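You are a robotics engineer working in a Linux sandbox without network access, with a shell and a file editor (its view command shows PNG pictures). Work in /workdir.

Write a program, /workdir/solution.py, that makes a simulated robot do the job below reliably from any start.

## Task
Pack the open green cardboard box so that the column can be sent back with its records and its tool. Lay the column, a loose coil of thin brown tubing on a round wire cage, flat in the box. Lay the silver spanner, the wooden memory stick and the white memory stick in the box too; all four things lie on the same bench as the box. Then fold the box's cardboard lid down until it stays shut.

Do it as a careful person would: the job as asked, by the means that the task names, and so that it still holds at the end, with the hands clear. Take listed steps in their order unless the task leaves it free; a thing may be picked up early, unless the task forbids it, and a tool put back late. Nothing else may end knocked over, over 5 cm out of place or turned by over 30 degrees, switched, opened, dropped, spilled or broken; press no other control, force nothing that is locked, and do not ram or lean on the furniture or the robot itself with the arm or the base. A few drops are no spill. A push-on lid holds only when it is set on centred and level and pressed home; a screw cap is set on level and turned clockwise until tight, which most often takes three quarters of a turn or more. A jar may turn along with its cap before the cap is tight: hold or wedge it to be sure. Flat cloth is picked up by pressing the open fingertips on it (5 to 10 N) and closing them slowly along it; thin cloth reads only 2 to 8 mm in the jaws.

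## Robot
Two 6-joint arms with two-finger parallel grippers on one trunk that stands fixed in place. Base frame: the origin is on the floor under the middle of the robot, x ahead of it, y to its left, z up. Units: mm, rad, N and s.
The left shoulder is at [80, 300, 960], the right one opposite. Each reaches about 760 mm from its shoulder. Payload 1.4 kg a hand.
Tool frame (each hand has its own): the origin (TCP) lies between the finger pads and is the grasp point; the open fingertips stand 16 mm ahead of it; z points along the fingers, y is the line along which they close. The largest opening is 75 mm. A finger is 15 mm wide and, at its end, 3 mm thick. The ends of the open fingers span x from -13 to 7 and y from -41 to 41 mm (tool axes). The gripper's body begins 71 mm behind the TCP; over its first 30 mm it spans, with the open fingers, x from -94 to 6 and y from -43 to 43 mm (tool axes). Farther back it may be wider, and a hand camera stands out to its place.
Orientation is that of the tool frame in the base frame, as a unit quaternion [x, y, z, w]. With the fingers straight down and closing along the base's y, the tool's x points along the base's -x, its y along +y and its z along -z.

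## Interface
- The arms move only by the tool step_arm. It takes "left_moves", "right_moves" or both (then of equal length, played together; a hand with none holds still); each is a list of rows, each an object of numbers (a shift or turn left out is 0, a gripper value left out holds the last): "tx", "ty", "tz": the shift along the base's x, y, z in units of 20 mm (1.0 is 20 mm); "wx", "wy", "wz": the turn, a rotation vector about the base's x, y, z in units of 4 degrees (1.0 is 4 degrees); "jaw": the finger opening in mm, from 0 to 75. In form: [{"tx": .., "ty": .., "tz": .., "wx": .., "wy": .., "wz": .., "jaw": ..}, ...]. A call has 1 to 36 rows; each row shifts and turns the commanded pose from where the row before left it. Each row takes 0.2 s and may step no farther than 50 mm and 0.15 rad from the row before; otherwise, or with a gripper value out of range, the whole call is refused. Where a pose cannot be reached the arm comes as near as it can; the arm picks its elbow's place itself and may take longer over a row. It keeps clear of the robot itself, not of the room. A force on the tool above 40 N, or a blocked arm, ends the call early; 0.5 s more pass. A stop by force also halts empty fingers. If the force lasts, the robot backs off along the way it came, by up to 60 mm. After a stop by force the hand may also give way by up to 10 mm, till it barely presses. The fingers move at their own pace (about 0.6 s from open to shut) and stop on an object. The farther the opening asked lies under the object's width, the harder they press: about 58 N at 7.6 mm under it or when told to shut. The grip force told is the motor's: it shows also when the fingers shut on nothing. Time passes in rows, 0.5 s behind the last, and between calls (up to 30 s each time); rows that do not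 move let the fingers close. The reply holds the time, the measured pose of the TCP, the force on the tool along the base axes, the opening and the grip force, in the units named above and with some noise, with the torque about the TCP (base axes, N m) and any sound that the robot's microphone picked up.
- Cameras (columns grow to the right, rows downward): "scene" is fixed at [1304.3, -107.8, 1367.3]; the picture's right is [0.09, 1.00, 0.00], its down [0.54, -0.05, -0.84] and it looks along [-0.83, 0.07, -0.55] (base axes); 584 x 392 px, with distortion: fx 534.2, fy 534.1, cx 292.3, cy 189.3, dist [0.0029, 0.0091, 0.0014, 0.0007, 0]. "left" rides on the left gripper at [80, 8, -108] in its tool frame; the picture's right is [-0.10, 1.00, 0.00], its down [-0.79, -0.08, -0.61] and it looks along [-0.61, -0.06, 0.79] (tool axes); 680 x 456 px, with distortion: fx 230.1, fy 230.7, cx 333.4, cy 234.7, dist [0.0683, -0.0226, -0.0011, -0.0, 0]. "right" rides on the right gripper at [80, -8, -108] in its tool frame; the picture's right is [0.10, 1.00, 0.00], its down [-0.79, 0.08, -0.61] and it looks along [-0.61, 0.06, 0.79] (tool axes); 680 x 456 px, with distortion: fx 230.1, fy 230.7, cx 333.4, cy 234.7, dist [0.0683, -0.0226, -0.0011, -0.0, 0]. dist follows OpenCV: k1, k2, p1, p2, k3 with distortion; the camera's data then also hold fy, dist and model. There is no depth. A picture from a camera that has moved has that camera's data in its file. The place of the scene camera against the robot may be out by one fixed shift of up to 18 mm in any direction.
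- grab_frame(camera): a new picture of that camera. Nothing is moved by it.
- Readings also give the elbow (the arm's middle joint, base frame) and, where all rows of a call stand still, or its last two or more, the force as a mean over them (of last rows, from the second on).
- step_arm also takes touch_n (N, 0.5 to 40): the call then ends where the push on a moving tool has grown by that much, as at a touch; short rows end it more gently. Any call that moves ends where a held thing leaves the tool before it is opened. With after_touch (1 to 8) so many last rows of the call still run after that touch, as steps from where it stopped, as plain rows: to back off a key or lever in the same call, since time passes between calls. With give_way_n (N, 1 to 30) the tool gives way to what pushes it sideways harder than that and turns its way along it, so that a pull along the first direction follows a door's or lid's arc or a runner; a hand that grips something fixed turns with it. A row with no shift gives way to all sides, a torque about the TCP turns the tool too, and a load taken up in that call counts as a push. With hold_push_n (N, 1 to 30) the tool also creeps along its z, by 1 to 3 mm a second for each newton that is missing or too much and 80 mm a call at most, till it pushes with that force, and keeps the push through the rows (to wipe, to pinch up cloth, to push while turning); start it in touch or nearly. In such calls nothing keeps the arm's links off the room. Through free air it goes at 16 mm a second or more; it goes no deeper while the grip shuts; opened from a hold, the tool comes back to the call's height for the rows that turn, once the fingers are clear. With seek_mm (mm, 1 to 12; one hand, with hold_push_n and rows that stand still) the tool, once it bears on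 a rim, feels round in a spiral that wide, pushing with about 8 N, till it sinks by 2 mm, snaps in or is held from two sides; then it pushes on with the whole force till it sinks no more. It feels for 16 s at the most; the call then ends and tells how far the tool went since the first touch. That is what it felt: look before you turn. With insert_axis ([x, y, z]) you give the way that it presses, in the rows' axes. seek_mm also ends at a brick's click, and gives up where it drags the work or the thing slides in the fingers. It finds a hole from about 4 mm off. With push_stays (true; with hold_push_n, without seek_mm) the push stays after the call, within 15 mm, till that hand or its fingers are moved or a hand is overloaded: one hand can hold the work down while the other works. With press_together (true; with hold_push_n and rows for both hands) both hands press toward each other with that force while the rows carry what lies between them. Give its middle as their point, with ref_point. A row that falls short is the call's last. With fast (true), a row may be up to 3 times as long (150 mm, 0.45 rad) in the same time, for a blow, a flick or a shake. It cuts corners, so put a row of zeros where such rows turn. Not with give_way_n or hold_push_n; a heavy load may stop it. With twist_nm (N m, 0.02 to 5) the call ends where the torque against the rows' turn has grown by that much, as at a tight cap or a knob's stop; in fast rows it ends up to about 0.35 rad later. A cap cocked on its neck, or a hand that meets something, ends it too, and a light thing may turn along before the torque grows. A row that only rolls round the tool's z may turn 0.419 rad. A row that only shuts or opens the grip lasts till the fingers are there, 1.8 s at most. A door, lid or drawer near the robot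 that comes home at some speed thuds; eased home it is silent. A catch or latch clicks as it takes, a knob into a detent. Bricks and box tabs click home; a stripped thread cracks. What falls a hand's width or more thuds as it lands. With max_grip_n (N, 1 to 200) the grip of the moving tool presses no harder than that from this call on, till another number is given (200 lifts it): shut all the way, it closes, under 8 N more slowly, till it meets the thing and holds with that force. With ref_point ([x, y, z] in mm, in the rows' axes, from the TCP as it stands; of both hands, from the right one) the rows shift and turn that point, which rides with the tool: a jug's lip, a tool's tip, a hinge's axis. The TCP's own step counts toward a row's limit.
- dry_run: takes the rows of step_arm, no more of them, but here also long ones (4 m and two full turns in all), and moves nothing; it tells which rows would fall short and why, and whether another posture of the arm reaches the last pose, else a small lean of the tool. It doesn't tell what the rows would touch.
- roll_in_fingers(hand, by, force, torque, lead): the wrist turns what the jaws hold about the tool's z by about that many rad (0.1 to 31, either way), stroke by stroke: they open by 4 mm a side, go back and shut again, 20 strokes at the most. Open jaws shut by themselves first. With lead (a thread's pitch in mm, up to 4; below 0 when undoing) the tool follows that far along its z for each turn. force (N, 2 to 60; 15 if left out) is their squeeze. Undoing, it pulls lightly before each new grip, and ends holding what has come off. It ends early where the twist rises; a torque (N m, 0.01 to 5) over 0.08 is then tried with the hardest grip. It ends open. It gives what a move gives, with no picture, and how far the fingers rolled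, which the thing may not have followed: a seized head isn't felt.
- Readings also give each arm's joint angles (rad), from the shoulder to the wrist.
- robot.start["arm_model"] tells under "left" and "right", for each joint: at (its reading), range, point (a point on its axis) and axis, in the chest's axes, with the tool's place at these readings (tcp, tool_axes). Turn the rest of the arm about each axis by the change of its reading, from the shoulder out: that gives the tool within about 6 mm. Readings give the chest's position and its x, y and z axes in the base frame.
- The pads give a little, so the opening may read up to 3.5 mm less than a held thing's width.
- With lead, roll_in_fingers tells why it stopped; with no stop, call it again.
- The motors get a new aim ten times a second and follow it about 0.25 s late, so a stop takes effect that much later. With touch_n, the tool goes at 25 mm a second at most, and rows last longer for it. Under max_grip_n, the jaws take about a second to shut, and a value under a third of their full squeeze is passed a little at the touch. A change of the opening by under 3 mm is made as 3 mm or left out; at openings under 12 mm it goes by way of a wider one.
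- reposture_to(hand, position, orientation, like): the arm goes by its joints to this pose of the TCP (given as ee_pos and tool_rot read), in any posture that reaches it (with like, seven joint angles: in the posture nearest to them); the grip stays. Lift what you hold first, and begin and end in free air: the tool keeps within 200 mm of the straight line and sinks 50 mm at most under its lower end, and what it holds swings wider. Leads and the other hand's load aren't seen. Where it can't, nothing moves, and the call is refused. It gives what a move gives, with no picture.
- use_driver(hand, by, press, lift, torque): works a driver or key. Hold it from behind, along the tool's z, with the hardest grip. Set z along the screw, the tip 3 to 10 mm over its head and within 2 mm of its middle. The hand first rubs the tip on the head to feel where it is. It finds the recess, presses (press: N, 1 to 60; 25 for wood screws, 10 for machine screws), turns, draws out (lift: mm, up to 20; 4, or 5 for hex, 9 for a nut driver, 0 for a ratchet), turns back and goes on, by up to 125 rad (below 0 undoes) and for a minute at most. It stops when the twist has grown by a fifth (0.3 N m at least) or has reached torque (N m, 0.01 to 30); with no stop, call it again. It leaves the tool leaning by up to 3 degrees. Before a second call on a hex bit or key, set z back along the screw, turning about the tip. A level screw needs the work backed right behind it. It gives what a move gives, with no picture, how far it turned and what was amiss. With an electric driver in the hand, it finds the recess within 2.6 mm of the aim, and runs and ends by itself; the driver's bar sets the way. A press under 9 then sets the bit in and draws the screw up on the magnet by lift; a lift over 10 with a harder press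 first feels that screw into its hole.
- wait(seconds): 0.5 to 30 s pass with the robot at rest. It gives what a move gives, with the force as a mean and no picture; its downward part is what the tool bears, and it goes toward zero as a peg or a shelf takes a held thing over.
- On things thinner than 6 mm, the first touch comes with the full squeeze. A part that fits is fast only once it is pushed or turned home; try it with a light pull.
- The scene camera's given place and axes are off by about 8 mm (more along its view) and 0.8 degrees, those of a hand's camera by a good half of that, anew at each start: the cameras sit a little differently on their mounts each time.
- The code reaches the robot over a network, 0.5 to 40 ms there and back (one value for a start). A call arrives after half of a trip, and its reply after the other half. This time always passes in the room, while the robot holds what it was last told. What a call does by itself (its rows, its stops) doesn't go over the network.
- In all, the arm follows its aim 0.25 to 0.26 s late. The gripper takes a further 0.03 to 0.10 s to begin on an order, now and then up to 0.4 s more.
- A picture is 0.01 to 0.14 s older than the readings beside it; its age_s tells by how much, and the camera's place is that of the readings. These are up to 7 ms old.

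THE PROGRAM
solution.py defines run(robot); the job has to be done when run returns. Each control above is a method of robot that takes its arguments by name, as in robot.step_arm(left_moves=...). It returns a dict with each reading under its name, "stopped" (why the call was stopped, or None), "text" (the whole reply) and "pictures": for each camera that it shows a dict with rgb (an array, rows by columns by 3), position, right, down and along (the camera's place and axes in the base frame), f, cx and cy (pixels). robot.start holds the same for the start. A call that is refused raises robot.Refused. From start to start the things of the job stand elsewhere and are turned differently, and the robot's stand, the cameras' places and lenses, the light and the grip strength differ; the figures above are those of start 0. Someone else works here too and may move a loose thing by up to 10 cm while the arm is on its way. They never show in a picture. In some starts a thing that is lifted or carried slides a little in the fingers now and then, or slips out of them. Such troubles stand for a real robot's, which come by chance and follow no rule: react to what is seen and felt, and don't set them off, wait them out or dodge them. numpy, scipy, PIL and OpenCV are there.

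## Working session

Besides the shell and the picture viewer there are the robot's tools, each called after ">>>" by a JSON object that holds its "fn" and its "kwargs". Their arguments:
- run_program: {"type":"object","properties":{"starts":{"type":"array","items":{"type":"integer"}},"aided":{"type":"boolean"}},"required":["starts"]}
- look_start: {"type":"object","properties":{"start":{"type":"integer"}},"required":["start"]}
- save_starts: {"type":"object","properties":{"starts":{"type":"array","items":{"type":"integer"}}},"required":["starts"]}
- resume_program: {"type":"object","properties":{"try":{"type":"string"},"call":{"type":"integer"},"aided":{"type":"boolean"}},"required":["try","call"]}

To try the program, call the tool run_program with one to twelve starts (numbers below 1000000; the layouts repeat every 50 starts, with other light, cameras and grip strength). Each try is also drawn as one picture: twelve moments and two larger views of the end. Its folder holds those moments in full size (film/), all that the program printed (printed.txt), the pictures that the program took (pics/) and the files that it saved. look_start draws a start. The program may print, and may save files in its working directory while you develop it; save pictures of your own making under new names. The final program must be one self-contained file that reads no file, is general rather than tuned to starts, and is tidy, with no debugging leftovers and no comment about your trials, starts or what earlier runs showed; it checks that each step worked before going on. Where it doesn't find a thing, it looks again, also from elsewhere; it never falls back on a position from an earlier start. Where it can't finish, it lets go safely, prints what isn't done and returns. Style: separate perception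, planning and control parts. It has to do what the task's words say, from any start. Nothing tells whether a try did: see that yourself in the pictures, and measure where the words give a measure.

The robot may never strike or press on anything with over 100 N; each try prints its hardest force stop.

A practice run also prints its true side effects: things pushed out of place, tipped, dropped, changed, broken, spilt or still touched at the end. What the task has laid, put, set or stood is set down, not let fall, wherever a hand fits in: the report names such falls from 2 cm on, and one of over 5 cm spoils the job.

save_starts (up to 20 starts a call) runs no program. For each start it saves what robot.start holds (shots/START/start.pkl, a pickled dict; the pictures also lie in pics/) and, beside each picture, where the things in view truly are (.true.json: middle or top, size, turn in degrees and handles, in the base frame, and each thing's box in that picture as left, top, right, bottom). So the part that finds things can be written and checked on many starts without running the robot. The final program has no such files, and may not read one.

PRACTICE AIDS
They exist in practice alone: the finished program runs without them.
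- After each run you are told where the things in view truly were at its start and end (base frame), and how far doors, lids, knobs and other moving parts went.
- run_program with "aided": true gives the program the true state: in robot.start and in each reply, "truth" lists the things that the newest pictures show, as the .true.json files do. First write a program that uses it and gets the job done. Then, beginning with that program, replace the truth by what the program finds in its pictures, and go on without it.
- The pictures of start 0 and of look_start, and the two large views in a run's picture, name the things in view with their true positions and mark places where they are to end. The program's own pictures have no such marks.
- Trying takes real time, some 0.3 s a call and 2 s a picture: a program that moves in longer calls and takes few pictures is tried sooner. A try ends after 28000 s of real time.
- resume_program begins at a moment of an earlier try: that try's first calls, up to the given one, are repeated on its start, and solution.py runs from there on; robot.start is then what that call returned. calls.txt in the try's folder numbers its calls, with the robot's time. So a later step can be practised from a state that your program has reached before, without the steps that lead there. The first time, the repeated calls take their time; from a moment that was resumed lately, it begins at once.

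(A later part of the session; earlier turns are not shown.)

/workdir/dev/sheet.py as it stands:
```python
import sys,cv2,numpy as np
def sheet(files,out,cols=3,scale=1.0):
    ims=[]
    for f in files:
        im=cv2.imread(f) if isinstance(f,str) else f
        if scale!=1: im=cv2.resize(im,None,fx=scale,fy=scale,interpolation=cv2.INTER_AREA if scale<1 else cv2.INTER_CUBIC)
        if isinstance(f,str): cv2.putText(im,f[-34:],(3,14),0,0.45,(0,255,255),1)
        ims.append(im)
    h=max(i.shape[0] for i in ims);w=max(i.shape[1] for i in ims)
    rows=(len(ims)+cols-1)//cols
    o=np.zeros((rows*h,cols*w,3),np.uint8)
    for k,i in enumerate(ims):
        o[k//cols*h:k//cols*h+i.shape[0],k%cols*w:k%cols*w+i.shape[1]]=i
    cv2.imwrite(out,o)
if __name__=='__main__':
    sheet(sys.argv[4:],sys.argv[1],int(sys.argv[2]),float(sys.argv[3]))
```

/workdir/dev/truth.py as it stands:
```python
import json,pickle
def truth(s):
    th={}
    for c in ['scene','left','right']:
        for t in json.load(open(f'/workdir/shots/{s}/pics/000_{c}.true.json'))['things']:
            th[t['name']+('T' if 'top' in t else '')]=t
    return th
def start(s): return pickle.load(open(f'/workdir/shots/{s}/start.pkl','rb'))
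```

View /workdir/view/a.png

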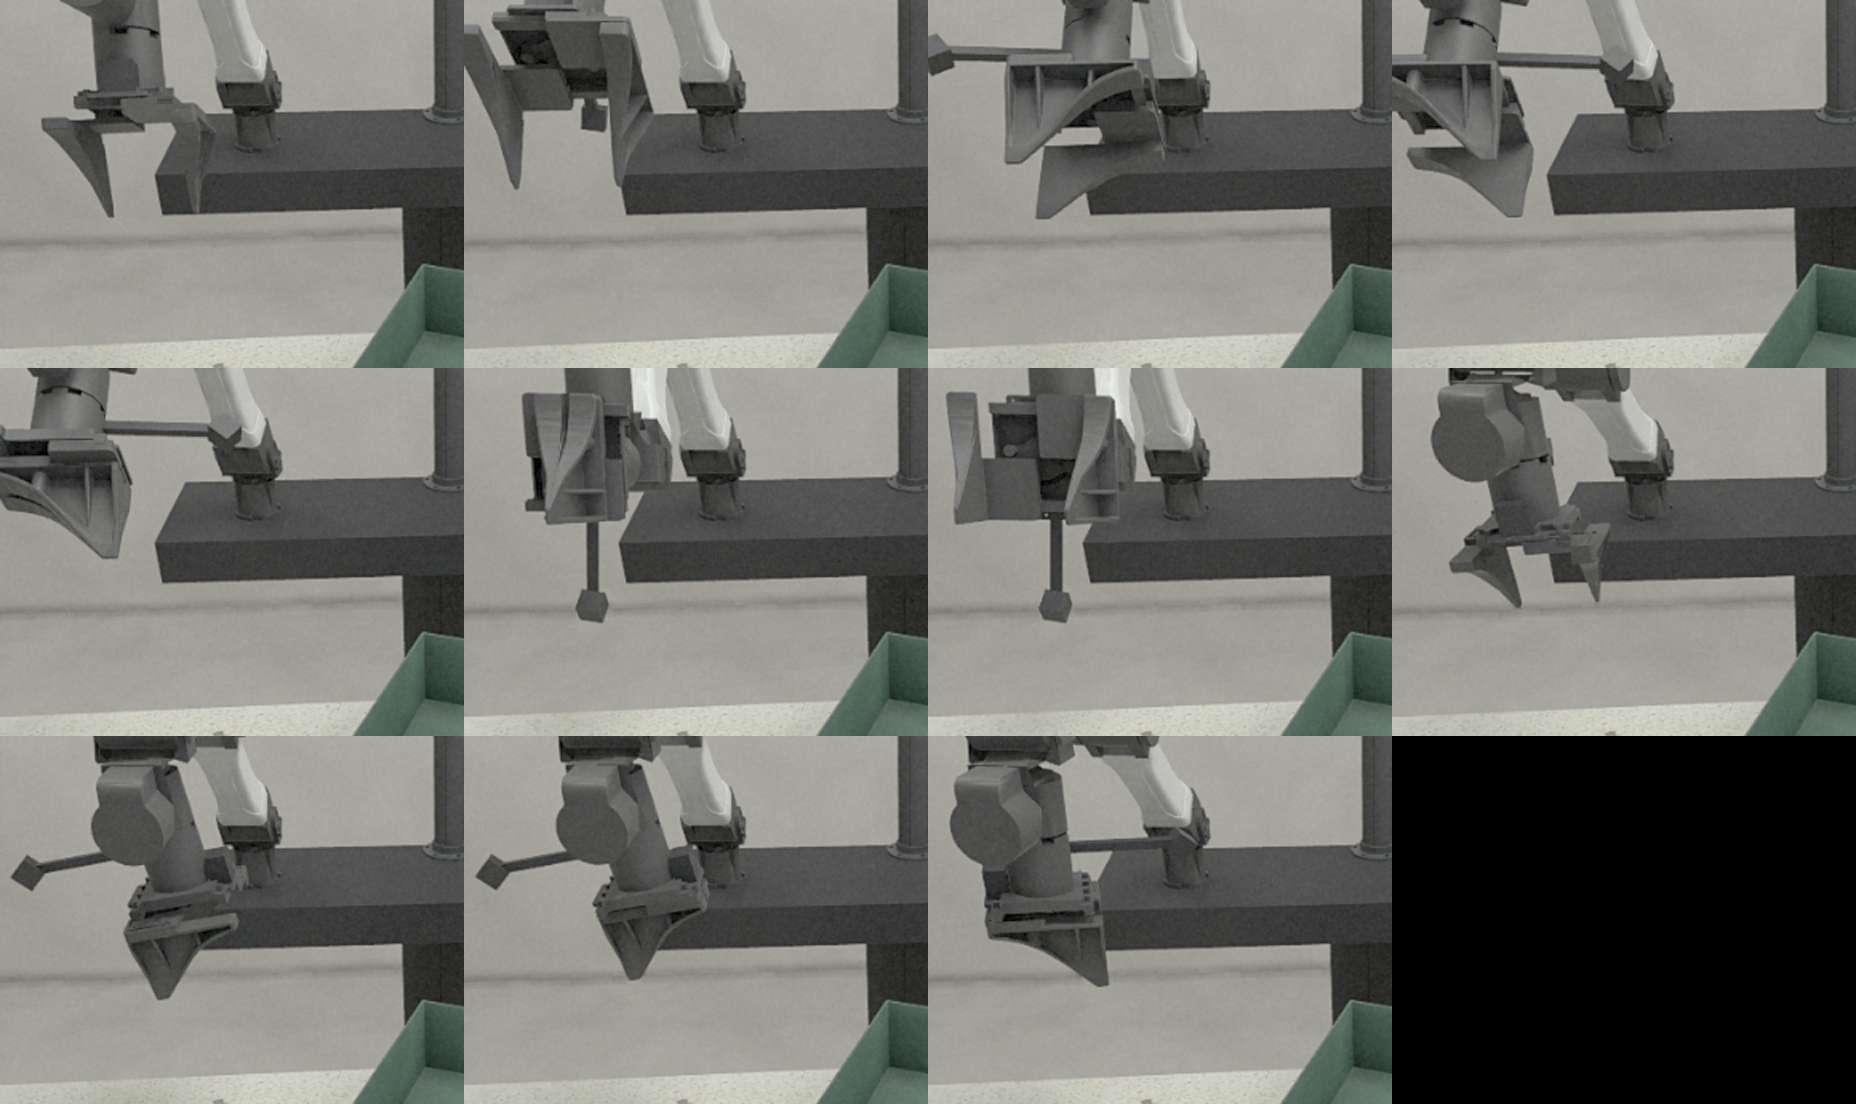

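```bash
cd /workdir/dev; cat > kin0.py <<'E'
import numpy as np, cv2
from scipy.spatial.transform import Rotation as Rot
def rot(ax,a): return Rot.from_rotvec(np.array(ax)*a).as_matrix()
def fk(m,q,chest=np.array([0,0,960.])):
    R=np.eye(3);t=np.zeros(3);pts=[];axs=[]
    for i in range(7):
        p=np.array(m['point'][i]);a=np.array(m['axis'][i])
        if i==2: continue
        a=a/np.linalg.norm(a)
        pts.append(R@p+t+chest);axs.append(R@a)
        Ri=rot(a,q[i]-m['at'][i]); t=t+R@(p-Ri@p); R=R@Ri
    return R@np.array(m['tcp'])+t+chest,R@np.array(m['tool_axes']).T,np.array(pts),np.array(axs)
def proj(p,P):
    R=np.array([p['right'],p['down'],p['along']]); 
    X=(np.array(P,float)-p['position'])@R.T
    K=np.array([[p['f'],0,p['cx']],[0,p['fy'],p['cy']],[0,0,1]])
    return cv2.projectPoints(X.reshape(-1,3),np.zeros(3),np.zeros(3),K,np.array(p['dist']))[0].reshape(-1,2)
E
cat > ov1.py <<'E'
from kin0 import *
from truth import *
from sheet import sheet
log=pickle.load(open('../runs/003_start0/exp1.pkl','rb'))
m=start(0)['arm_model']['right']
def boxe(x,y,z):
    c=np.array([[a,b,d] for a in x for b in y for d in z],float)
    return [(c[i],c[j]) for i in range(8) for j in range(i) if bin(i^j).count('1')==1]
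def model(w):
    h=w/2;E=[]
    for s in(1,-1):
        secs=[(16,-5,6,3),(0,-16,6,6),(-20,-30,6,13),(-40,-58,6,22),(-55,-92,6,30),(-64,-92,6,30)]
        rings=[np.array([[a,s*h,z],[b,s*h,z],[b,s*(h+t),z],[a,s*(h+t),z]]) for z,a,b,t in secs]
        for i,r in enumerate(rings):
            if i in(0,5): E+=[(r[k],r[k-1]) for k in range(4)]
            if i: E+=[(r[k],rings[i-1][k]) for k in range(4)]
    E+=boxe((-94,6),(-43,43),(-85,-66))
    E+=boxe((-73,-15),(-29,29),(-195,-85))
    E+=boxe((75,103),(-23,5),(-132,-104))
    return E
ims=[]
for k in [0,2,3,4,6,7,8,10]:
    r,g=log[k]
    p,R,pts,axs=fk(m,r['right_joint angles'])
    print((p-r['right_ee_pos']).round(1),np.degrees(Rot.from_matrix(R@Rot.from_quat(r['right_tool_rot']).as_matrix().T).as_rotvec()).round(2))
    pic=g['pictures']['scene']; S=2.4
    im=cv2.resize((255*(pic['rgb'][:170,:195,::-1]/255.)**0.6).astype(np.uint8),None,fx=S,fy=S,interpolation=cv2.INTER_CUBIC)
    for a,b in model(r['right_gripper_width']):
        u=(proj(pic,[p+R@a,p+R@b])+[-12,0]+.5)*S
        cv2.line(im,tuple(u[0].astype(int)),tuple(u[1].astype(int)),(0,255,255),1,cv2.LINE_AA)
    for a in pts:
        u=(proj(pic,[a])+[-12,0]+.5)*S; cv2.circle(im,tuple(u[0].astype(int)),4,(0,0,255),-1)
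    ims.append(im)
sheet(ims,'../view/a.png',4)
E
python3 ov1.py
```

```text
[ 0.1 -0.4 -0.2] [-0.01  0.11  0.03]
[-0.2  0.5  0.4] [ 0.09 -0.03 -0.01]
[ 0.3 -0.1 -0.3] [0.01 0.09 0.03]
[ 0.3 -0.4  0. ] [ 0.04  0.09 -0.06]
[-0.2  0.  -0.4] [0.03 0.13 0.08]
[ 0.4 -0.4  0.4] [-0.15 -0.01 -0.02]
[-0.2  0.1 -0.5] [-0.03  0.15  0.02]
[0.2 0.2 0. ] [-0.01 -0.07  0.12]
```

View /workdir/view/a.png

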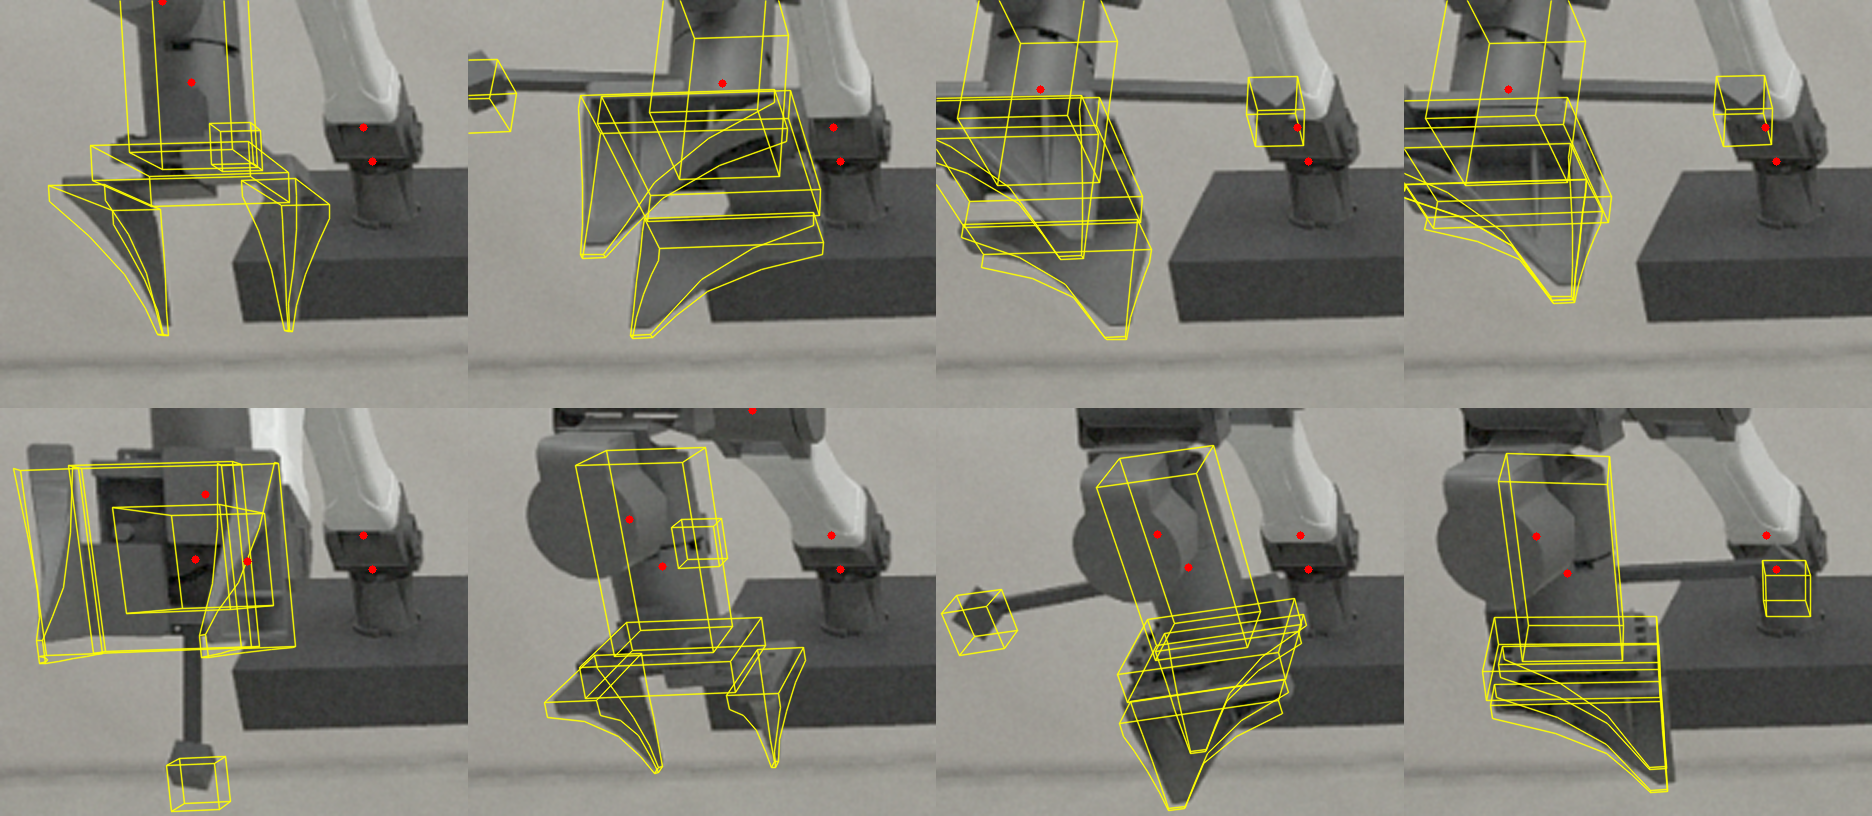

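```bash
mkdir -p /workdir/src; cd /workdir/src; cat > a_head.py <<'E'
"""Pack the column, the spanner and both memory sticks into the green box and shut its lid.

Parts: geometry (arms, box), perception, planning, control, and the job itself.
Lengths are in mm and angles in rad; poses are (position, rotation matrix) in the base frame.
"""
from dataclasses import dataclass, field, replace

import cv2
import numpy as np
from scipy import ndimage
from scipy.optimize import least_squares
from scipy.spatial.transform import Rotation

E
cat > b_geom.py <<'E'
# ======================================================================================
# Geometry
# ======================================================================================

DEG = np.pi / 180
UP = np.array([0.0, 0.0, 1.0])
HANDS = ("left", "right")

BENCH_Z = 750.0
BOX_HALF = np.array([150.0, 107.5])     # along the hinge, across it
BOX_HEIGHT, CARD, LID_LENGTH = 98.0, 3.0, 215.0
FLOOR_Z, RIM_Z = BENCH_Z + CARD, BENCH_Z + BOX_HEIGHT
CAGE_INNER, CAGE_OUTER, CAGE_HEIGHT = 64.0, 84.0, 34.0
FINGER_TIP = 16.0                       # how far the fingertips stand ahead of the TCP


def unit(v):
    return v / np.maximum(np.linalg.norm(v, axis=-1, keepdims=True), 1e-9)


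def wrap(a):
    return (a + np.pi) % (2 * np.pi) - np.pi


def turn(axis, angle):
    """Rotation matrices about the x (0), y (1) or z (2) axis, for any array of angles."""
    c, s = np.cos(angle), np.sin(angle)
    i, j = (axis + 1) % 3, (axis + 2) % 3
    m = np.zeros(np.shape(angle) + (3, 3))
    m[..., axis, axis] = 1
    m[..., i, i], m[..., j, j], m[..., i, j], m[..., j, i] = c, c, -s, s
    return m


def exp_rot(vector):
    return Rotation.from_rotvec(vector).as_matrix()


def log_rot(matrix):
    return Rotation.from_matrix(matrix).as_rotvec()


def transposed(m):
    return np.swapaxes(m, -1, -2)


def rotate(m, v):
    return (m @ np.asarray(v, float)[..., None])[..., 0]


def tool_rotation(heading, pitch, roll=0.0):
    """Fingers down, then leant by pitch toward the heading and rolled about the heading."""
    return turn(2, heading) @ turn(0, roll) @ turn(1, np.pi - pitch)


class Kinematics:
    """One arm. Its angles: azimuth, shoulder, elbow, wrist pitch, wrist lean, tool roll."""

    def __init__(self, model, chest):
        joints = [0, 1, 3, 4, 5, 6]
        point = np.array(model["point"])[joints] + chest
        axis = np.array(model["axis"])[joints]
        tcp, rot = np.array(model["tcp"]) + chest, np.array(model["tool_axes"]).T
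        wrist = point[4] + axis[4] * (axis[4] @ (point[5] - point[4]))
        self.base = np.array([*point[0, :2], point[1, 2]])
        self.offset = np.linalg.norm(point[1] - self.base)
        self.upper = np.linalg.norm(point[2] - point[1])
        self.fore = np.linalg.norm(point[3] - point[2])
        self.drop = np.linalg.norm(wrist - point[3])
        self.hand = rot.T @ (tcp - wrist)
        now = self.inverse(tcp, rot)[0]
        sign = np.sign(np.sum(axis * self.axes(now), axis=1))
        travel = np.array(model["range"])[joints] - np.array(model["at"])[joints, None]
        self.low, self.high = np.sort(now[:, None] + sign[:, None] * travel, axis=1).T
        self.low[2] = 0.2               # the elbow is never stretched straight

    def chain(self, q):
        """Places of shoulder, elbow, pitch joint, wrist and TCP, and the links' rotations."""
        plane = turn(2, q[..., 0])
        upper, fore, pitch = (plane @ turn(1, q[..., 1:k].sum(-1)) for k in (2, 3, 4))
        lean = pitch @ turn(0, q[..., 4])
        tool = lean @ turn(2, q[..., 5])
        shoulder = self.base + self.offset * plane[..., 0]
        elbow = shoulder + self.upper * upper[..., 2]
        knuckle = elbow + self.fore * fore[..., 2]
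        wrist = knuckle + self.drop * pitch[..., 2]
        return (shoulder, elbow, knuckle, wrist, wrist + tool @ self.hand), (upper, fore, pitch, lean, tool)

    def forward(self, q):
        places, rotations = self.chain(q)
        return places[-1], rotations[-1]

    def axes(self, q):
        upper, _, pitch, _, tool = self.chain(q)[1]
        return np.array([UP, upper[:, 1], upper[:, 1], upper[:, 1], pitch[:, 0], tool[:, 2]])

    def inverse(self, p, rot):
        """Elbow-up angles for poses, and by how much each pose is too far away."""
        wrist = p - rot @ self.hand - self.base
        azimuth = np.arctan2(wrist[..., 1], wrist[..., 0])
        local = turn(2, -azimuth) @ rot
        pitch = np.arctan2(local[..., 0, 2], local[..., 2, 2]) % (2 * np.pi)
        lean = -np.arcsin(np.clip(local[..., 1, 2], -1, 1))
        roll = np.arctan2(local[..., 1, 0], local[..., 1, 1])
        out = np.hypot(wrist[..., 0], wrist[..., 1]) - self.offset - self.drop * np.sin(pitch)
        up = wrist[..., 2] - self.drop * np.cos(pitch)
        span = np.hypot(out, up)
        elbow = np.arccos(np.clip((span ** 2 - self.upper ** 2 - self.fore ** 2) / (2 * self.upper * self.fore), -1, 1))
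        shoulder = np.arctan2(out, up) - np.arctan2(self.fore * np.sin(elbow), self.upper + self.fore * np.cos(elbow))
        q = np.stack([azimuth, shoulder, elbow, pitch - shoulder - elbow, lean, roll], -1)
        return q, np.maximum(span - self.upper - self.fore, 0)

    def solve(self, p, rot):
        """Angles for poses, and their room: the least angle to a joint's limit (below 0: out of reach)."""
        q, beyond = self.inverse(p, rot)
        return q, self.room(q) - beyond / 100

    def room(self, q):
        return np.minimum(q - self.low, self.high - q).min(-1)


@dataclass
class Box:
    """The box's frame has x along the hinge and the hinge on the +y side; lid is 0 when shut."""
    x: float
    y: float
    yaw: float
    lid: float

    @property
    def frame(self):
        return np.array([self.x, self.y, 0.0]), turn(2, self.yaw)

    def lid_frame(self, angle=None):
        """Origin on the hinge, x against the hinge, y out to the lid's free edge, z out of its top."""
        origin, rot = self.frame
        angle = self.lid if angle is None else angle
        return origin + rot @ [0, BOX_HALF[1], RIM_Z + 1], rot @ turn(2, np.pi) @ turn(0, angle)

    def local(self, points):
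        origin, rot = self.frame
        return (points - origin) @ rot

    def world(self, points):
        origin, rot = self.frame
        return points @ rot.T + origin

    def holds(self, point):
        return bool(np.all(np.abs(self.local(point)[:2]) < BOX_HALF))


@dataclass(frozen=True)
class Kind:
    name: str
    size: tuple                         # length, width, height


COLUMN = Kind("column", (168.0, 168.0, CAGE_HEIGHT))
SPANNER = Kind("spanner", (141.0, 23.0, 7.0))
WOODEN_STICK = Kind("wooden memory stick", (64.0, 21.0, 10.0))
WHITE_STICK = Kind("white memory stick", (45.0, 19.0, 8.0))
KINDS = (COLUMN, SPANNER, WOODEN_STICK, WHITE_STICK)


@dataclass
class Thing:
    """A thing lying flat; x runs along it, for a stick toward its plug."""
    kind: Kind
    centre: np.ndarray
    yaw: float = 0.0

    @property
    def frame(self):
        return self.centre, turn(2, self.yaw)


E
cd ../dev; cat > build.sh <<'E'
#!/bin/bash
cd /workdir; cat src/[a-z]_*.py > dev/lib.py
if [ -n "$1" ]; then cat dev/lib.py $1 > solution.py; else cp dev/lib.py solution.py; fi
E
chmod +x build.sh; ./build.sh; python3 - <<'E'
from lib import *
from truth import *
from kin0 import fk
np.set_printoptions(precision=3,suppress=True)
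for s in (0,1):
  d=start(s)
  for h in HANDS:
    m=d['arm_model'][h];k=Kinematics(m,np.array(d['chest position']))
    print(h,k.base,k.offset,k.upper,k.fore,k.drop,k.hand,k.low,k.high)
    q=np.array(m['at'])+np.random.randn(7)*.3
    p,R,_,_=fk(m,q); qq,b=k.inverse(p,R); p2,R2=k.forward(qq)
    print(q,qq,p2-p,log_rot(R2@R.T))
print(tool_rotation(0,0.3))
print({s:(start(s)['chest position']) for s in range(6)})
print(Box(600,-25,-22*DEG,80*DEG).lid_frame())
E
```

```text
left [ 59.9 300.1 960.1] 20.000000000000007 263.9903407323835 252.18045126456562 74.05146182821817 [ 44.077  -0.009 166.304] [-3.019 -1.536  0.2   -1.295 -1.536 -2.059] [2.583 2.06  2.813 1.776 1.536 2.06 ]
[-0.463  0.257  0.084  1.28   0.798  1.643 -0.31 ] [ 0.462  0.258  1.039  1.039 -0.073  0.309] [-0.004 -0.003  0.005] [-0.  0.  0.]
right [  59.9 -299.9  960.1] 20.000249998437525 264.0356225966488 252.23857754118416 74.01438907244852 [ 44.014   0.004 166.261] [-2.583 -1.536  0.2   -1.296 -1.536 -2.059] [3.02  2.06  2.814 1.776 1.536 2.06 ]
[-0.137  0.604  0.168  2.078  0.652  1.478  0.088] [-0.138  0.604  1.837  0.892 -0.093  0.087] [-0.     0.     0.008] [0. 0. 0.]
left [ 60.  299.9 960. ] 19.9972498109115 264.03395614958316 252.2277938689549 74.04216957661293 [ 43.952  -0.061 166.276] [-3.019 -1.536  0.2   -1.296 -1.536 -2.059] [2.583 2.06  2.814 1.776 1.536 2.06 ]
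[-0.879  0.516 -0.164  1.428  0.913  2.106 -0.937] [ 0.879  0.516  1.187  1.153 -0.535  0.938] [ 0.001  0.003 -0.005] [-0. -0. -0.]
right [  60.  -300.1  960. ] 20.000249998437518 263.99321960989823 252.20317206569788 74.01185553254399 [ 43.955   0.008 166.281] [-2.583 -1.536  0.2   -1.296 -1.536 -2.059] [3.02  2.059 2.814 1.776 1.536 2.06 ]
[-0.1   -0.039 -0.382  1.92   1.069  0.906 -0.34 ] [-0.099 -0.039  1.68   1.309 -0.665 -0.339] [-0.001  0.001  0.006] [ 0.  0. -0.]
[[-0.955  0.     0.296]
 [ 0.     1.     0.   ]
 [-0.296  0.    -0.955]]
{0: [-0.1, 0.1, 960.1], 1: [-0.0, -0.1, 960.0], 2: [0.0, -0.1, 960.0], 3: [-0.0, 0.2, 959.9], 4: [-0.0, -0.1, 960.0], 5: [-0.1, -0.1, 960.0]}
(array([640.27 ,  74.672, 849.   ]), array([[-0.927, -0.065,  0.369],
       [ 0.375, -0.161,  0.913],
       [ 0.   ,  0.985,  0.174]]))
```

```bash
cd /workdir/src; cat > e_clear.py <<'E'
# ======================================================================================
# Planning: clearance
# ======================================================================================

# Balls (x, y, z, radius) that fill the hand, in the tool frame; a finger's y counts from its pad.
FINGER_BALLS = np.array(
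    [(x, 1.5, 13.5, 2.5) for x in (4, -3)] + [(x, 3, 2, 3.5) for x in (3, -5, -12)]
    + [(x, 5, -12, 6) for x in (1, -10, -20)] + [(x, 8, -28, 9) for x in (-2, -18, -34)]
    + [(-4, 13, -44, 12), (-28, 11, -44, 11), (-52, 9, -46, 10)]
    + [(-7, 18, -58, 14), (-34, 14, -58, 12), (-60, 11, -58, 11), (-85, 9, -58, 9)], float)
BODY_BALLS = np.array(
    [(x, y, -76, 13) for x in (-84, -58, -30, -4) for y in (-33, 33)]
    + [(x, y, -74, 13) for x in (-84, -4) for y in (-11, 11)] + [(-44, 0, -74, 16)]
    + [(-80, y, -102, 17) for y in (-15, 15)] + [(-44, 0, z, 31) for z in (-105, -130, -155, -180)]
    + [(x, 0, -114, 8) for x in (-4, 12, 28, 44, 60)] + [(72, 0, -114, 11), (86, 0, -114, 20)], float)
# Balls on the arm's links: (joint that they start from, link whose axes they use, x, y, z, radius).
LINK_BALLS = ([(0, 0, 0, 0, z, 42) for z in (90, 150, 210, 264)]
              + [(1, 1, -58 + 0.24 * z, 0, z, 34) for z in (30, 70, 110, 150, 185, 220)]
              + [(2, 2, 0, y, 0, 35) for y in (-14, 14)]
              + [(3, 2, -52, 0, 0, 37), (3, 2, -48, 0, -38, 32)])


def hand_balls(jaw):
    fingers = FINGER_BALLS + [0, jaw / 2, 0, 0]
    return np.vstack([fingers, fingers * [1, -1, 1, 1], BODY_BALLS])


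def thing_balls(kind):
    """Balls that fill a thing, in its own frame."""
    length, width, height = kind.size
    if kind is COLUMN:
        radius = (CAGE_OUTER - CAGE_INNER) / 2
        return np.array([((CAGE_OUTER - radius) * np.cos(a), (CAGE_OUTER - radius) * np.sin(a), z, radius)
                         for a in np.arange(28) * 2 * np.pi / 28 for z in (radius - height / 2, height / 2 - radius)])
    radius = height / 2
    return np.array([(x, y, 0, radius) for y in (radius - width / 2, width / 2 - radius)
                     for x in np.linspace(radius - length / 2, length / 2 - radius, int(length / 20) + 2)])


def arm_balls(kinematics, q, tool_balls):
    """Centres (..., n, 3) and radii (n) of the balls of a whole arm; the tool's come first."""
    places, rotations = kinematics.chain(q)
    tool = tool_balls[:, :3] @ transposed(rotations[-1]) + places[-1][..., None, :]
    links = np.stack([places[j] + rotations[k] @ np.array(ball[:3], float) for j, k, *ball in LINK_BALLS], -2)
    return np.concatenate([tool, links], -2), np.r_[tool_balls[:, 3], [ball[-1] for ball in LINK_BALLS]]


def outside(*gaps):
    """Signed distance to a solid that is bounded along axes at right angles, from the gap on each."""
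    return np.sqrt(sum(np.maximum(g, 0) ** 2 for g in gaps)) + np.minimum(np.maximum.reduce(gaps), 0)


def wall_distance(box, points):
    x, y, z = np.moveaxis(box.local(points), -1, 0)
    middle = BOX_HALF - CARD / 2
    return outside(np.abs(outside(np.abs(x) - middle[0], np.abs(y) - middle[1])) - CARD / 2, z - RIM_Z)


def lid_distance(box, points, angle=None):
    origin, rot = box.lid_frame(angle)
    x, y, z = np.moveaxis((points - origin) @ rot, -1, 0)
    return outside(np.abs(x) - BOX_HALF[0], np.abs(y - LID_LENGTH / 2) - LID_LENGTH / 2, np.abs(z) - CARD / 2)


def thing_distance(thing, points):
    x, y, z = np.moveaxis((points - thing.centre) @ thing.frame[1], -1, 0)
    length, width, height = thing.kind.size
    if thing.kind is COLUMN:
        radial = np.hypot(x, y)
        return outside(np.maximum(radial - CAGE_OUTER, CAGE_INNER - radial), z - height / 2)
    return outside(np.abs(x) - length / 2, np.abs(y) - width / 2, z - height / 2)


E
cd ../dev; ./build.sh; cat > ov2.py <<'E'
from lib import *
from truth import *
from kin0 import proj
from sheet import sheet
ims=[]
for s,h,off in ((11,'left',(3,2)),(22,'right',(2,-14)),(33,'right',(0,0)),(3,'left',(1,-3)),(13,'left',(-7,-3)),(27,'left',(0,0))):
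    d=start(s);pic=d['pictures']['scene']
    k=Kinematics(d['arm_model'][h],np.array(d['chest position']))
    q=k.inverse(np.array(d[h+'_ee_pos']),Rotation.from_quat(d[h+'_tool_rot']).as_matrix())[0]
    C,r=arm_balls(k,q,hand_balls(75))
    im=(255*(pic['rgb'][:,:,::-1]/255.)**0.6).astype(np.uint8).copy()
    u=proj(pic,C)+off; z=(C-pic['position'])@pic['along']
    for a,b in zip(u,r*pic['f']/z): cv2.circle(im,tuple((a*4).astype(int)),int(b*4),(0,0,255),1,cv2.LINE_AA,2)
    ims.append(im)
sheet(ims,'../view/a.png',3)
E
python3 ov2.py
```

```text
(no output)
```

View /workdir/view/a.png

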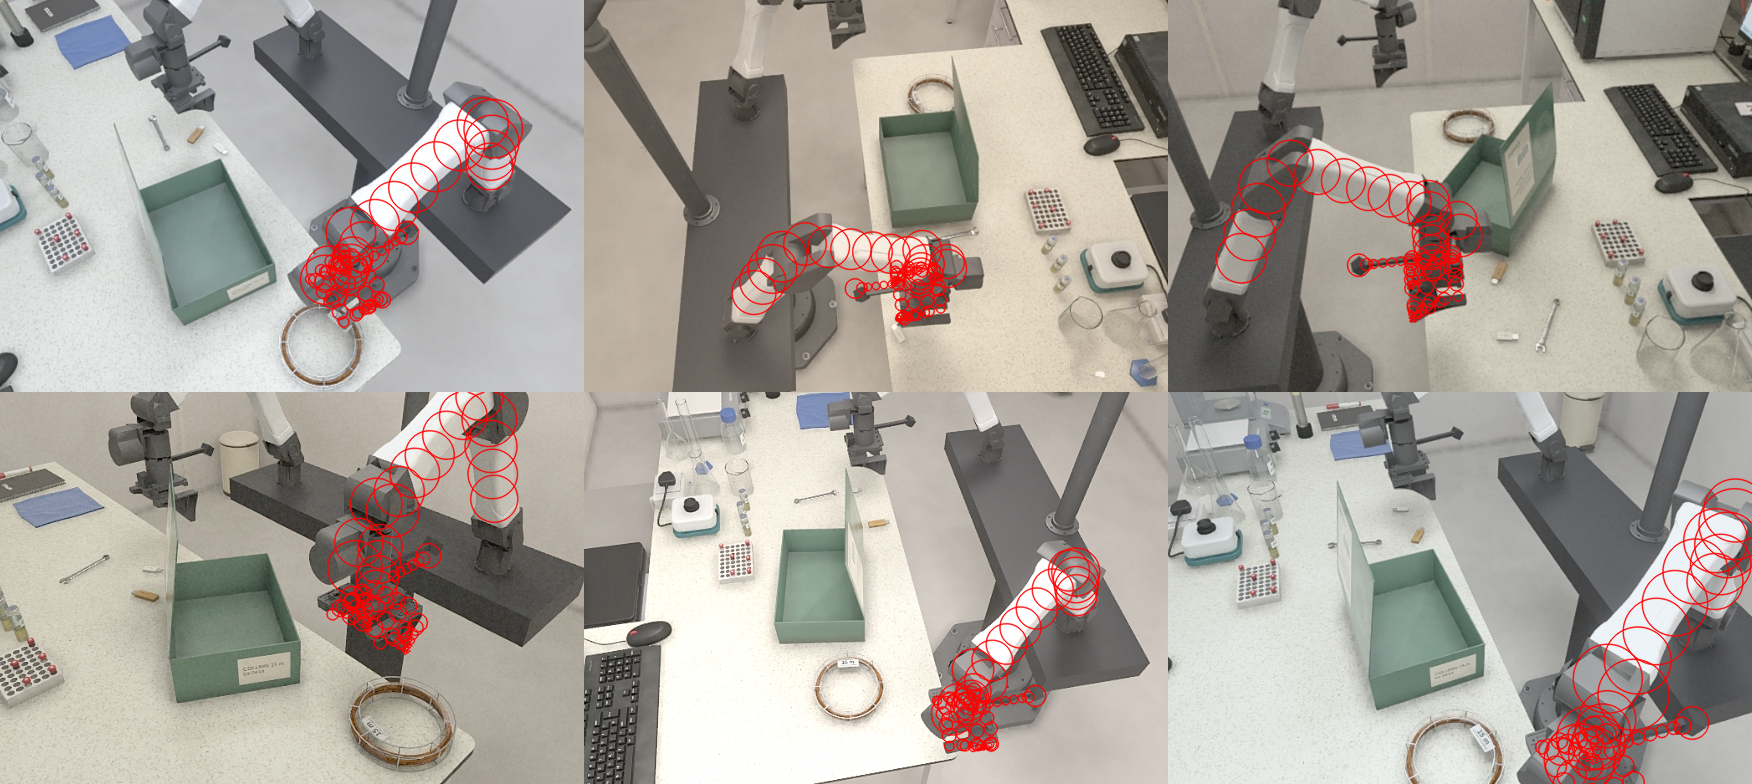

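```bash
cd /workdir/dev; cat > ov2.py <<'E'
from lib import *
from truth import *
from kin0 import proj
from sheet import sheet
ims=[]
for s,h,off in ((22,'right',(4,-11)),(33,'right',(0,0)),(25,'right',(0,0)),(20,'right',(5,-7))):
    d=start(s);pic=d['pictures']['scene']
    k=Kinematics(d['arm_model'][h],np.array(d['chest position']))
    q=k.inverse(np.array(d[h+'_ee_pos']),Rotation.from_quat(d[h+'_tool_rot']).as_matrix())[0]
    C,r=arm_balls(k,q,hand_balls(75)[-11:])
    S=3.4
    c=proj(pic,[k.chain(q)[0][2]])[0]+[-30,10]; x0,y0=np.maximum(c-[135,75],0).astype(int)
    im=cv2.resize((255*(pic['rgb'][y0:y0+150,x0:x0+270,::-1]/255.)**0.6).astype(np.uint8),None,fx=S,fy=S,interpolation=cv2.INTER_CUBIC)
    u=(proj(pic,C)+off-[x0,y0]+.5)*S; z=(C-pic['position'])@pic['along']
    for a,b in zip(u,S*r*pic['f']/z): cv2.circle(im,tuple((a*4).astype(int)),int(b*4),(0,0,255),1,cv2.LINE_AA,2)
    ims.append(im)
sheet(ims,'../view/a.png',2)
E
python3 ov2.py
```

```text
(no output)
```

View /workdir/view/a.png

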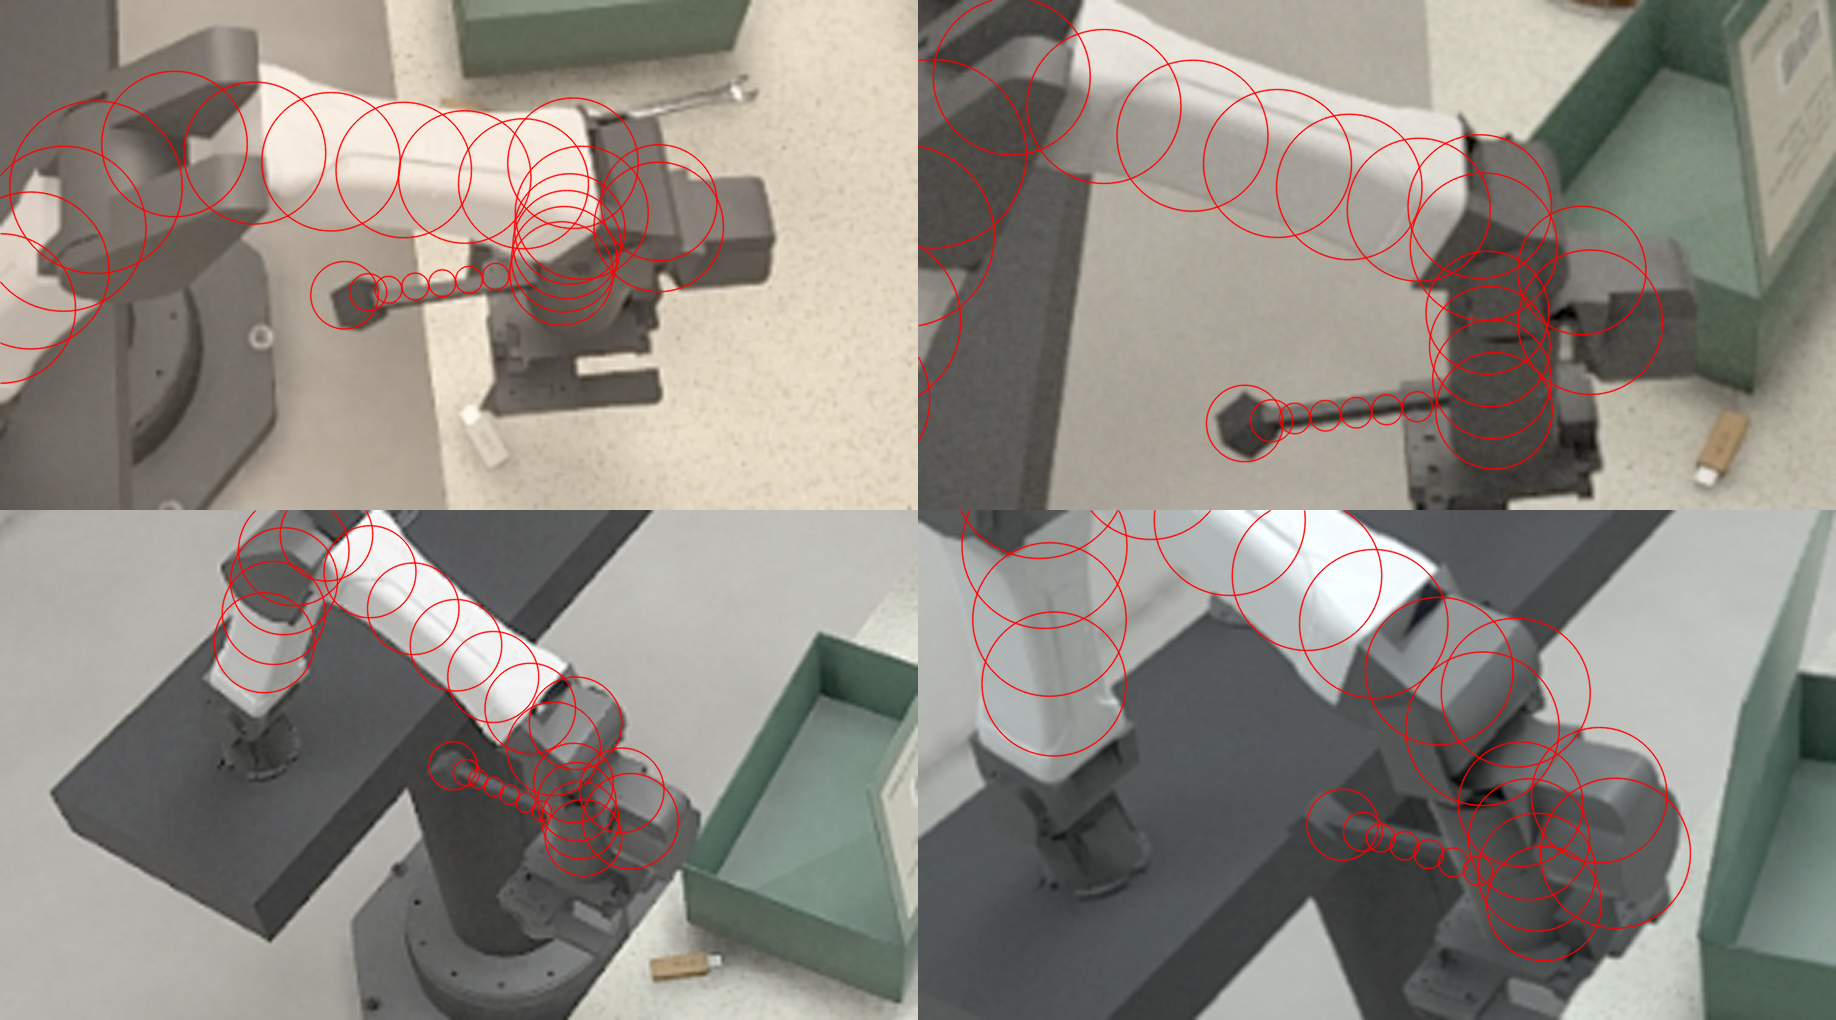

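```bash
cd /workdir/src; python3 - <<'E'
s=open('e_clear.py').read()
s=s.replace("[(1, 1, -58 + 0.24 * z, 0, z, 34) for","[(1, 1, -58 + 0.24 * z, 0, z, 37) for")
s=s.replace("[(3, 2, -52, 0, 0, 37), (3, 2, -48, 0, -38, 32)])","[(3, 2, x, 0, z, r) for x in (-48, -80) for z, r in ((0, 36), (-32, 28))])")
s+='''@dataclass
class World:
    """What one arm has to keep clear of."""
    box: Box
    things: list
    other_arm: tuple = None             # centres and radii of its balls

    def distance(self, points):
        """To everything but the bench and the box's floor."""
        nearest = np.minimum(wall_distance(self.box, points), lid_distance(self.box, points))
        for thing in self.things:
            nearest = np.minimum(nearest, thing_distance(thing, points))
        return nearest


'''
open('e_clear.py','w').write(s)
E
cd ../dev; ./build.sh; cat > feas.py <<'E'
from lib import *
from truth import *
import time,sys
NAMES={COLUMN:'capillary column',SPANNER:'10 mm spanner',WOODEN_STICK:'wooden memory stick',WHITE_STICK:'white memory stick'}
def true_world(th):
    l=th['column box lid']; 
    b=th.get('column box')
    if b is None:
        yaw=np.arctan2(-l['axis'][1],-l['axis'][0]); c=np.array(l['pivot'][:2])-107.5*np.array([-np.sin(yaw),np.cos(yaw)])
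    else: yaw=b['yaw']*DEG;c=b['centre']
    box=Box(c[0],c[1],yaw,l['now']*DEG)
    T={k:Thing(k,np.array(th[n]['centre'],float),(th[n]['yaw']+(90 if 'stick' in n else 0))*DEG) for k,n in NAMES.items() if n in th}
    return box,T
def kins(d): return {h:Kinematics(d['arm_model'][h],np.array(d['chest position'])) for h in HANDS}
def cem(cost,lo,hi,rng,n=1500,it=10,n0=20000):
    X=rng.uniform(lo,hi,(n0,len(lo)));c=cost(X)
    for i in range(it):
        k=np.argsort(c)[:60];X,c=X[k],c[k]
        Y=np.clip(X[rng.integers(len(X),size=n)]+rng.normal(size=(n,len(lo)))*(hi-lo)*0.12*0.75**i*(rng.random((n,len(lo)))<.6),lo,hi)
        X=np.vstack([X,Y]);c=np.r_[c,cost(Y)]
    k=np.argmin(c);return X[k],c[k]
def col_eval(kin,box,col,X,detail=False):
    # pick: heading, side, pitch ; place: bx,by,heading,dp,dr
    side=np.sign(X[:,1]+1e-9)
    R=tool_rotation(X[:,0],X[:,2]); yv=R[:,:,1]
    p=col.centre+side[:,None]*74*yv+[0,0,2]
    inv=transposed(R); oc=rotate(inv,col.centre-p); oR=inv
    Ro=turn(2,X[:,5])@turn(0,X[:,7])@turn(1,X[:,6])@turn(2,-X[:,0])
    c=box.world(np.c_[X[:,3],X[:,4],0*X[:,3]]); c[:,2]=FLOOR_Z+17+84*np.sqrt(1-Ro[:,2,2]**2)
    R2=Ro@R; p2=c-rotate(R2,oc)
    q1,r1=kin.solve(p,R);q2,r2=kin.solve(p2,R2);q3,r3=kin.solve(p2+[0,0,50],R2)
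    room=np.minimum(np.minimum(r1,r2),r3)
    ok=room>0.1; cl=np.full(len(X),-100.)+np.minimum(room,0)*100
    w=World(box,[])
    hb=hand_balls(40)
    def f(q,fl):
        C,r=arm_balls(kin,q,hb); d=(w.distance(C)-r).min(-1); return np.minimum(d,(C[...,2]-r-fl)[:,16*2:].min(-1))
    c1=f(q1[ok],750);c2=np.minimum(f(q2[ok],753),f(q3[ok],753))
    cw=np.minimum(147-84-abs(X[ok,3]),104.5-84-abs(X[ok,4]))+8
    cl[ok]=np.minimum(np.minimum(c1,c2),cw)
    tilt=np.hypot(X[:,6],X[:,7])/DEG
    if detail: return cl,tilt
    return -np.minimum(cl,22)+0.6*tilt
if __name__=='__main__':
  for s in range(40):
    d=start(s);box,T=true_world(truth(s));K=kins(d);rng=np.random.default_rng(0);t=time.time()
    out=f'{s} box {box.x:.0f},{box.y:.0f},{box.yaw/DEG:.0f}: '
    for a,b in((-55,-40),(-15,15),(40,55)):
        lo=np.array([-2.5,-1,-.3,a,-14,-3,-.2,-.2]);hi=np.array([2.5,1,.9,b,14,2,.2,.2])
        x,c=cem(lambda X:col_eval(K['left'],box,T[COLUMN],X),lo,hi,rng,500,8,10000)
        cl,tilt=col_eval(K['left'],box,T[COLUMN],x[None],True)
        out+=f'| cl {cl[0]:.0f} tilt {tilt[0]:.0f} pitch {x[2]/DEG:.0f} '
    print(out,round(time.time()-t,1),flush=True)
E
python3 feas.py
```

```text
0 box 600,-25,-22: | cl 17 tilt 8 pitch 28 | cl 4 tilt 0 pitch 34 | cl 16 tilt 0 pitch 45  0.3
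1 box 659,25,85: | cl -14 tilt 1 pitch 52 | cl -14 tilt 0 pitch 52 | cl -6 tilt 9 pitch 52  0.2
2 box 576,3,90: | cl -20 tilt 1 pitch 47 | cl -6 tilt 7 pitch 52 | cl 3 tilt 5 pitch 49  0.3
3 box 508,13,-120: | cl 22 tilt 10 pitch 23 | cl 22 tilt 10 pitch 26 | cl 22 tilt 10 pitch 33  0.4
4 box 536,37,34: | cl -2 tilt 1 pitch 52 | cl -7 tilt 11 pitch 51 | cl -17 tilt 2 pitch 52  0.3
5 box 572,24,155: | cl 20 tilt 0 pitch 41 | cl 21 tilt 6 pitch -1 | cl 22 tilt 14 pitch 40  0.2
6 box 507,1,74: | cl -15 tilt 0 pitch 52 | cl -13 tilt 0 pitch 52 | cl -3 tilt 10 pitch 52  0.3
7 box 550,-2,89: | cl -19 tilt 0 pitch 52 | cl -6 tilt 7 pitch 52 | cl 3 tilt 5 pitch 51  0.2
8 box 634,111,-2: | cl 18 tilt 10 pitch 26 | cl 10 tilt 3 pitch 30 | cl 14 tilt 3 pitch 46  0.3
9 box 555,-19,-16: | cl 17 tilt 9 pitch 29 | cl 11 tilt 1 pitch 32 | cl 15 tilt 1 pitch 46  0.3
10 box 522,-20,87: | cl -17 tilt 4 pitch 52 | cl -6 tilt 6 pitch 52 | cl 3 tilt 6 pitch 44  0.3
11 box 578,-4,-99: | cl 22 tilt 9 pitch 24 | cl 22 tilt 9 pitch 24 | cl 14 tilt 1 pitch 47  0.3
12 box 557,28,3: | cl 12 tilt 7 pitch 31 | cl 4 tilt 6 pitch 39 | cl 5 tilt 5 pitch 50  0.3
13 box 613,43,82: | cl -14 tilt 0 pitch 52 | cl -13 tilt 3 pitch 52 | cl -8 tilt 3 pitch 52  0.3
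14 box 572,-31,81: | cl -16 tilt 0 pitch 52 | cl -15 tilt 0 pitch 52 | cl -5 tilt 7 pitch 52  0.3
15 box 596,44,173: | cl 17 tilt 0 pitch 38 | cl 18 tilt 4 pitch 9 | cl 22 tilt 11 pitch 32  0.3
16 box 591,-100,-134: | cl 13 tilt 12 pitch 35 | cl 19 tilt 15 pitch 33 | cl 18 tilt 13 pitch 34  0.2
17 box 538,69,88: | cl -14 tilt 7 pitch 52 | cl -14 tilt 1 pitch 52 | cl -2 tilt 3 pitch 52  0.4
18 box 579,100,176: | cl 22 tilt 0 pitch -3 | cl 22 tilt 3 pitch 5 | cl 21 tilt 6 pitch 23  0.4
19 box 559,-25,102: | cl -7 tilt 10 pitch 51 | cl -4 tilt 0 pitch 47 | cl 7 tilt 3 pitch 37  0.3
20 box 546,-14,101: | cl -9 tilt 11 pitch 50 | cl -5 tilt 0 pitch 50 | cl 7 tilt 4 pitch 37  0.3
21 box 666,-7,-173: | cl 18 tilt 13 pitch 45 | cl 8 tilt 4 pitch 48 | cl 7 tilt 5 pitch 41  0.2
22 box 530,100,-90: | cl 22 tilt 9 pitch 23 | cl 22 tilt 7 pitch 21 | cl 21 tilt 7 pitch 22  0.4
23 box 599,33,-169: | cl 16 tilt 2 pitch 46 | cl 19 tilt 5 pitch 10 | cl 22 tilt 10 pitch 29  0.3
24 box 630,159,96: | cl -15 tilt 1 pitch 52 | cl -8 tilt 10 pitch 52 | cl -9 tilt 0 pitch 52  0.3
25 box 548,-47,-84: | cl 22 tilt 9 pitch 28 | cl 19 tilt 4 pitch 9 | cl 21 tilt 10 pitch 7  0.3
26 box 472,-81,-29: | cl 20 tilt 12 pitch 15 | cl 15 tilt 6 pitch 18 | cl 14 tilt 0 pitch 40  0.4
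27 box 536,55,-86: | cl 19 tilt 3 pitch 14 | cl 20 tilt 5 pitch 15 | cl 20 tilt 5 pitch 21  0.4
28 box 502,135,6: | cl 20 tilt 5 pitch 20 | cl 22 tilt 9 pitch 26 | cl 17 tilt 5 pitch 46  0.4
29 box 515,-10,-36: | cl 21 tilt 8 pitch 25 | cl 22 tilt 6 pitch 2 | cl 20 tilt 1 pitch 38  0.3
30 box 529,-10,-74: | cl 21 tilt 7 pitch 25 | cl 19 tilt 2 pitch 16 | cl 19 tilt 2 pitch 4  0.3
31 box 607,-2,110: | cl -3 tilt 12 pitch 52 | cl -4 tilt 0 pitch 41 | cl 9 tilt 4 pitch 35  0.3
32 box 588,25,20: | cl 7 tilt 5 pitch 42 | cl -5 tilt 0 pitch 50 | cl -9 tilt 12 pitch 50  0.3
33 box 619,76,-124: | cl 21 tilt 11 pitch 29 | cl 22 tilt 9 pitch 25 | cl 22 tilt 10 pitch 30  0.2
34 box 500,-29,30: | cl -2 tilt 3 pitch 52 | cl -11 tilt 9 pitch 52 | cl -15 tilt 2 pitch 52  0.3
35 box 568,-3,2: | cl 14 tilt 8 pitch 39 | cl 4 tilt 10 pitch 10 | cl 2 tilt 2 pitch 52  0.3
36 box 616,44,87: | cl -15 tilt 0 pitch 52 | cl -15 tilt 1 pitch 51 | cl -9 tilt 0 pitch 51  0.2
37 box 564,62,-169: | cl 19 tilt 1 pitch 3 | cl 21 tilt 4 pitch 10 | cl 20 tilt 5 pitch 19  0.4
38 box 511,22,24: | cl 3 tilt 4 pitch 47 | cl -7 tilt 3 pitch 51 | cl -20 tilt 1 pitch 52  0.4
39 box 504,-53,13: | cl 4 tilt 5 pitch 46 | cl -5 tilt 1 pitch 52 | cl -17 tilt 8 pitch 52  0.4
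```

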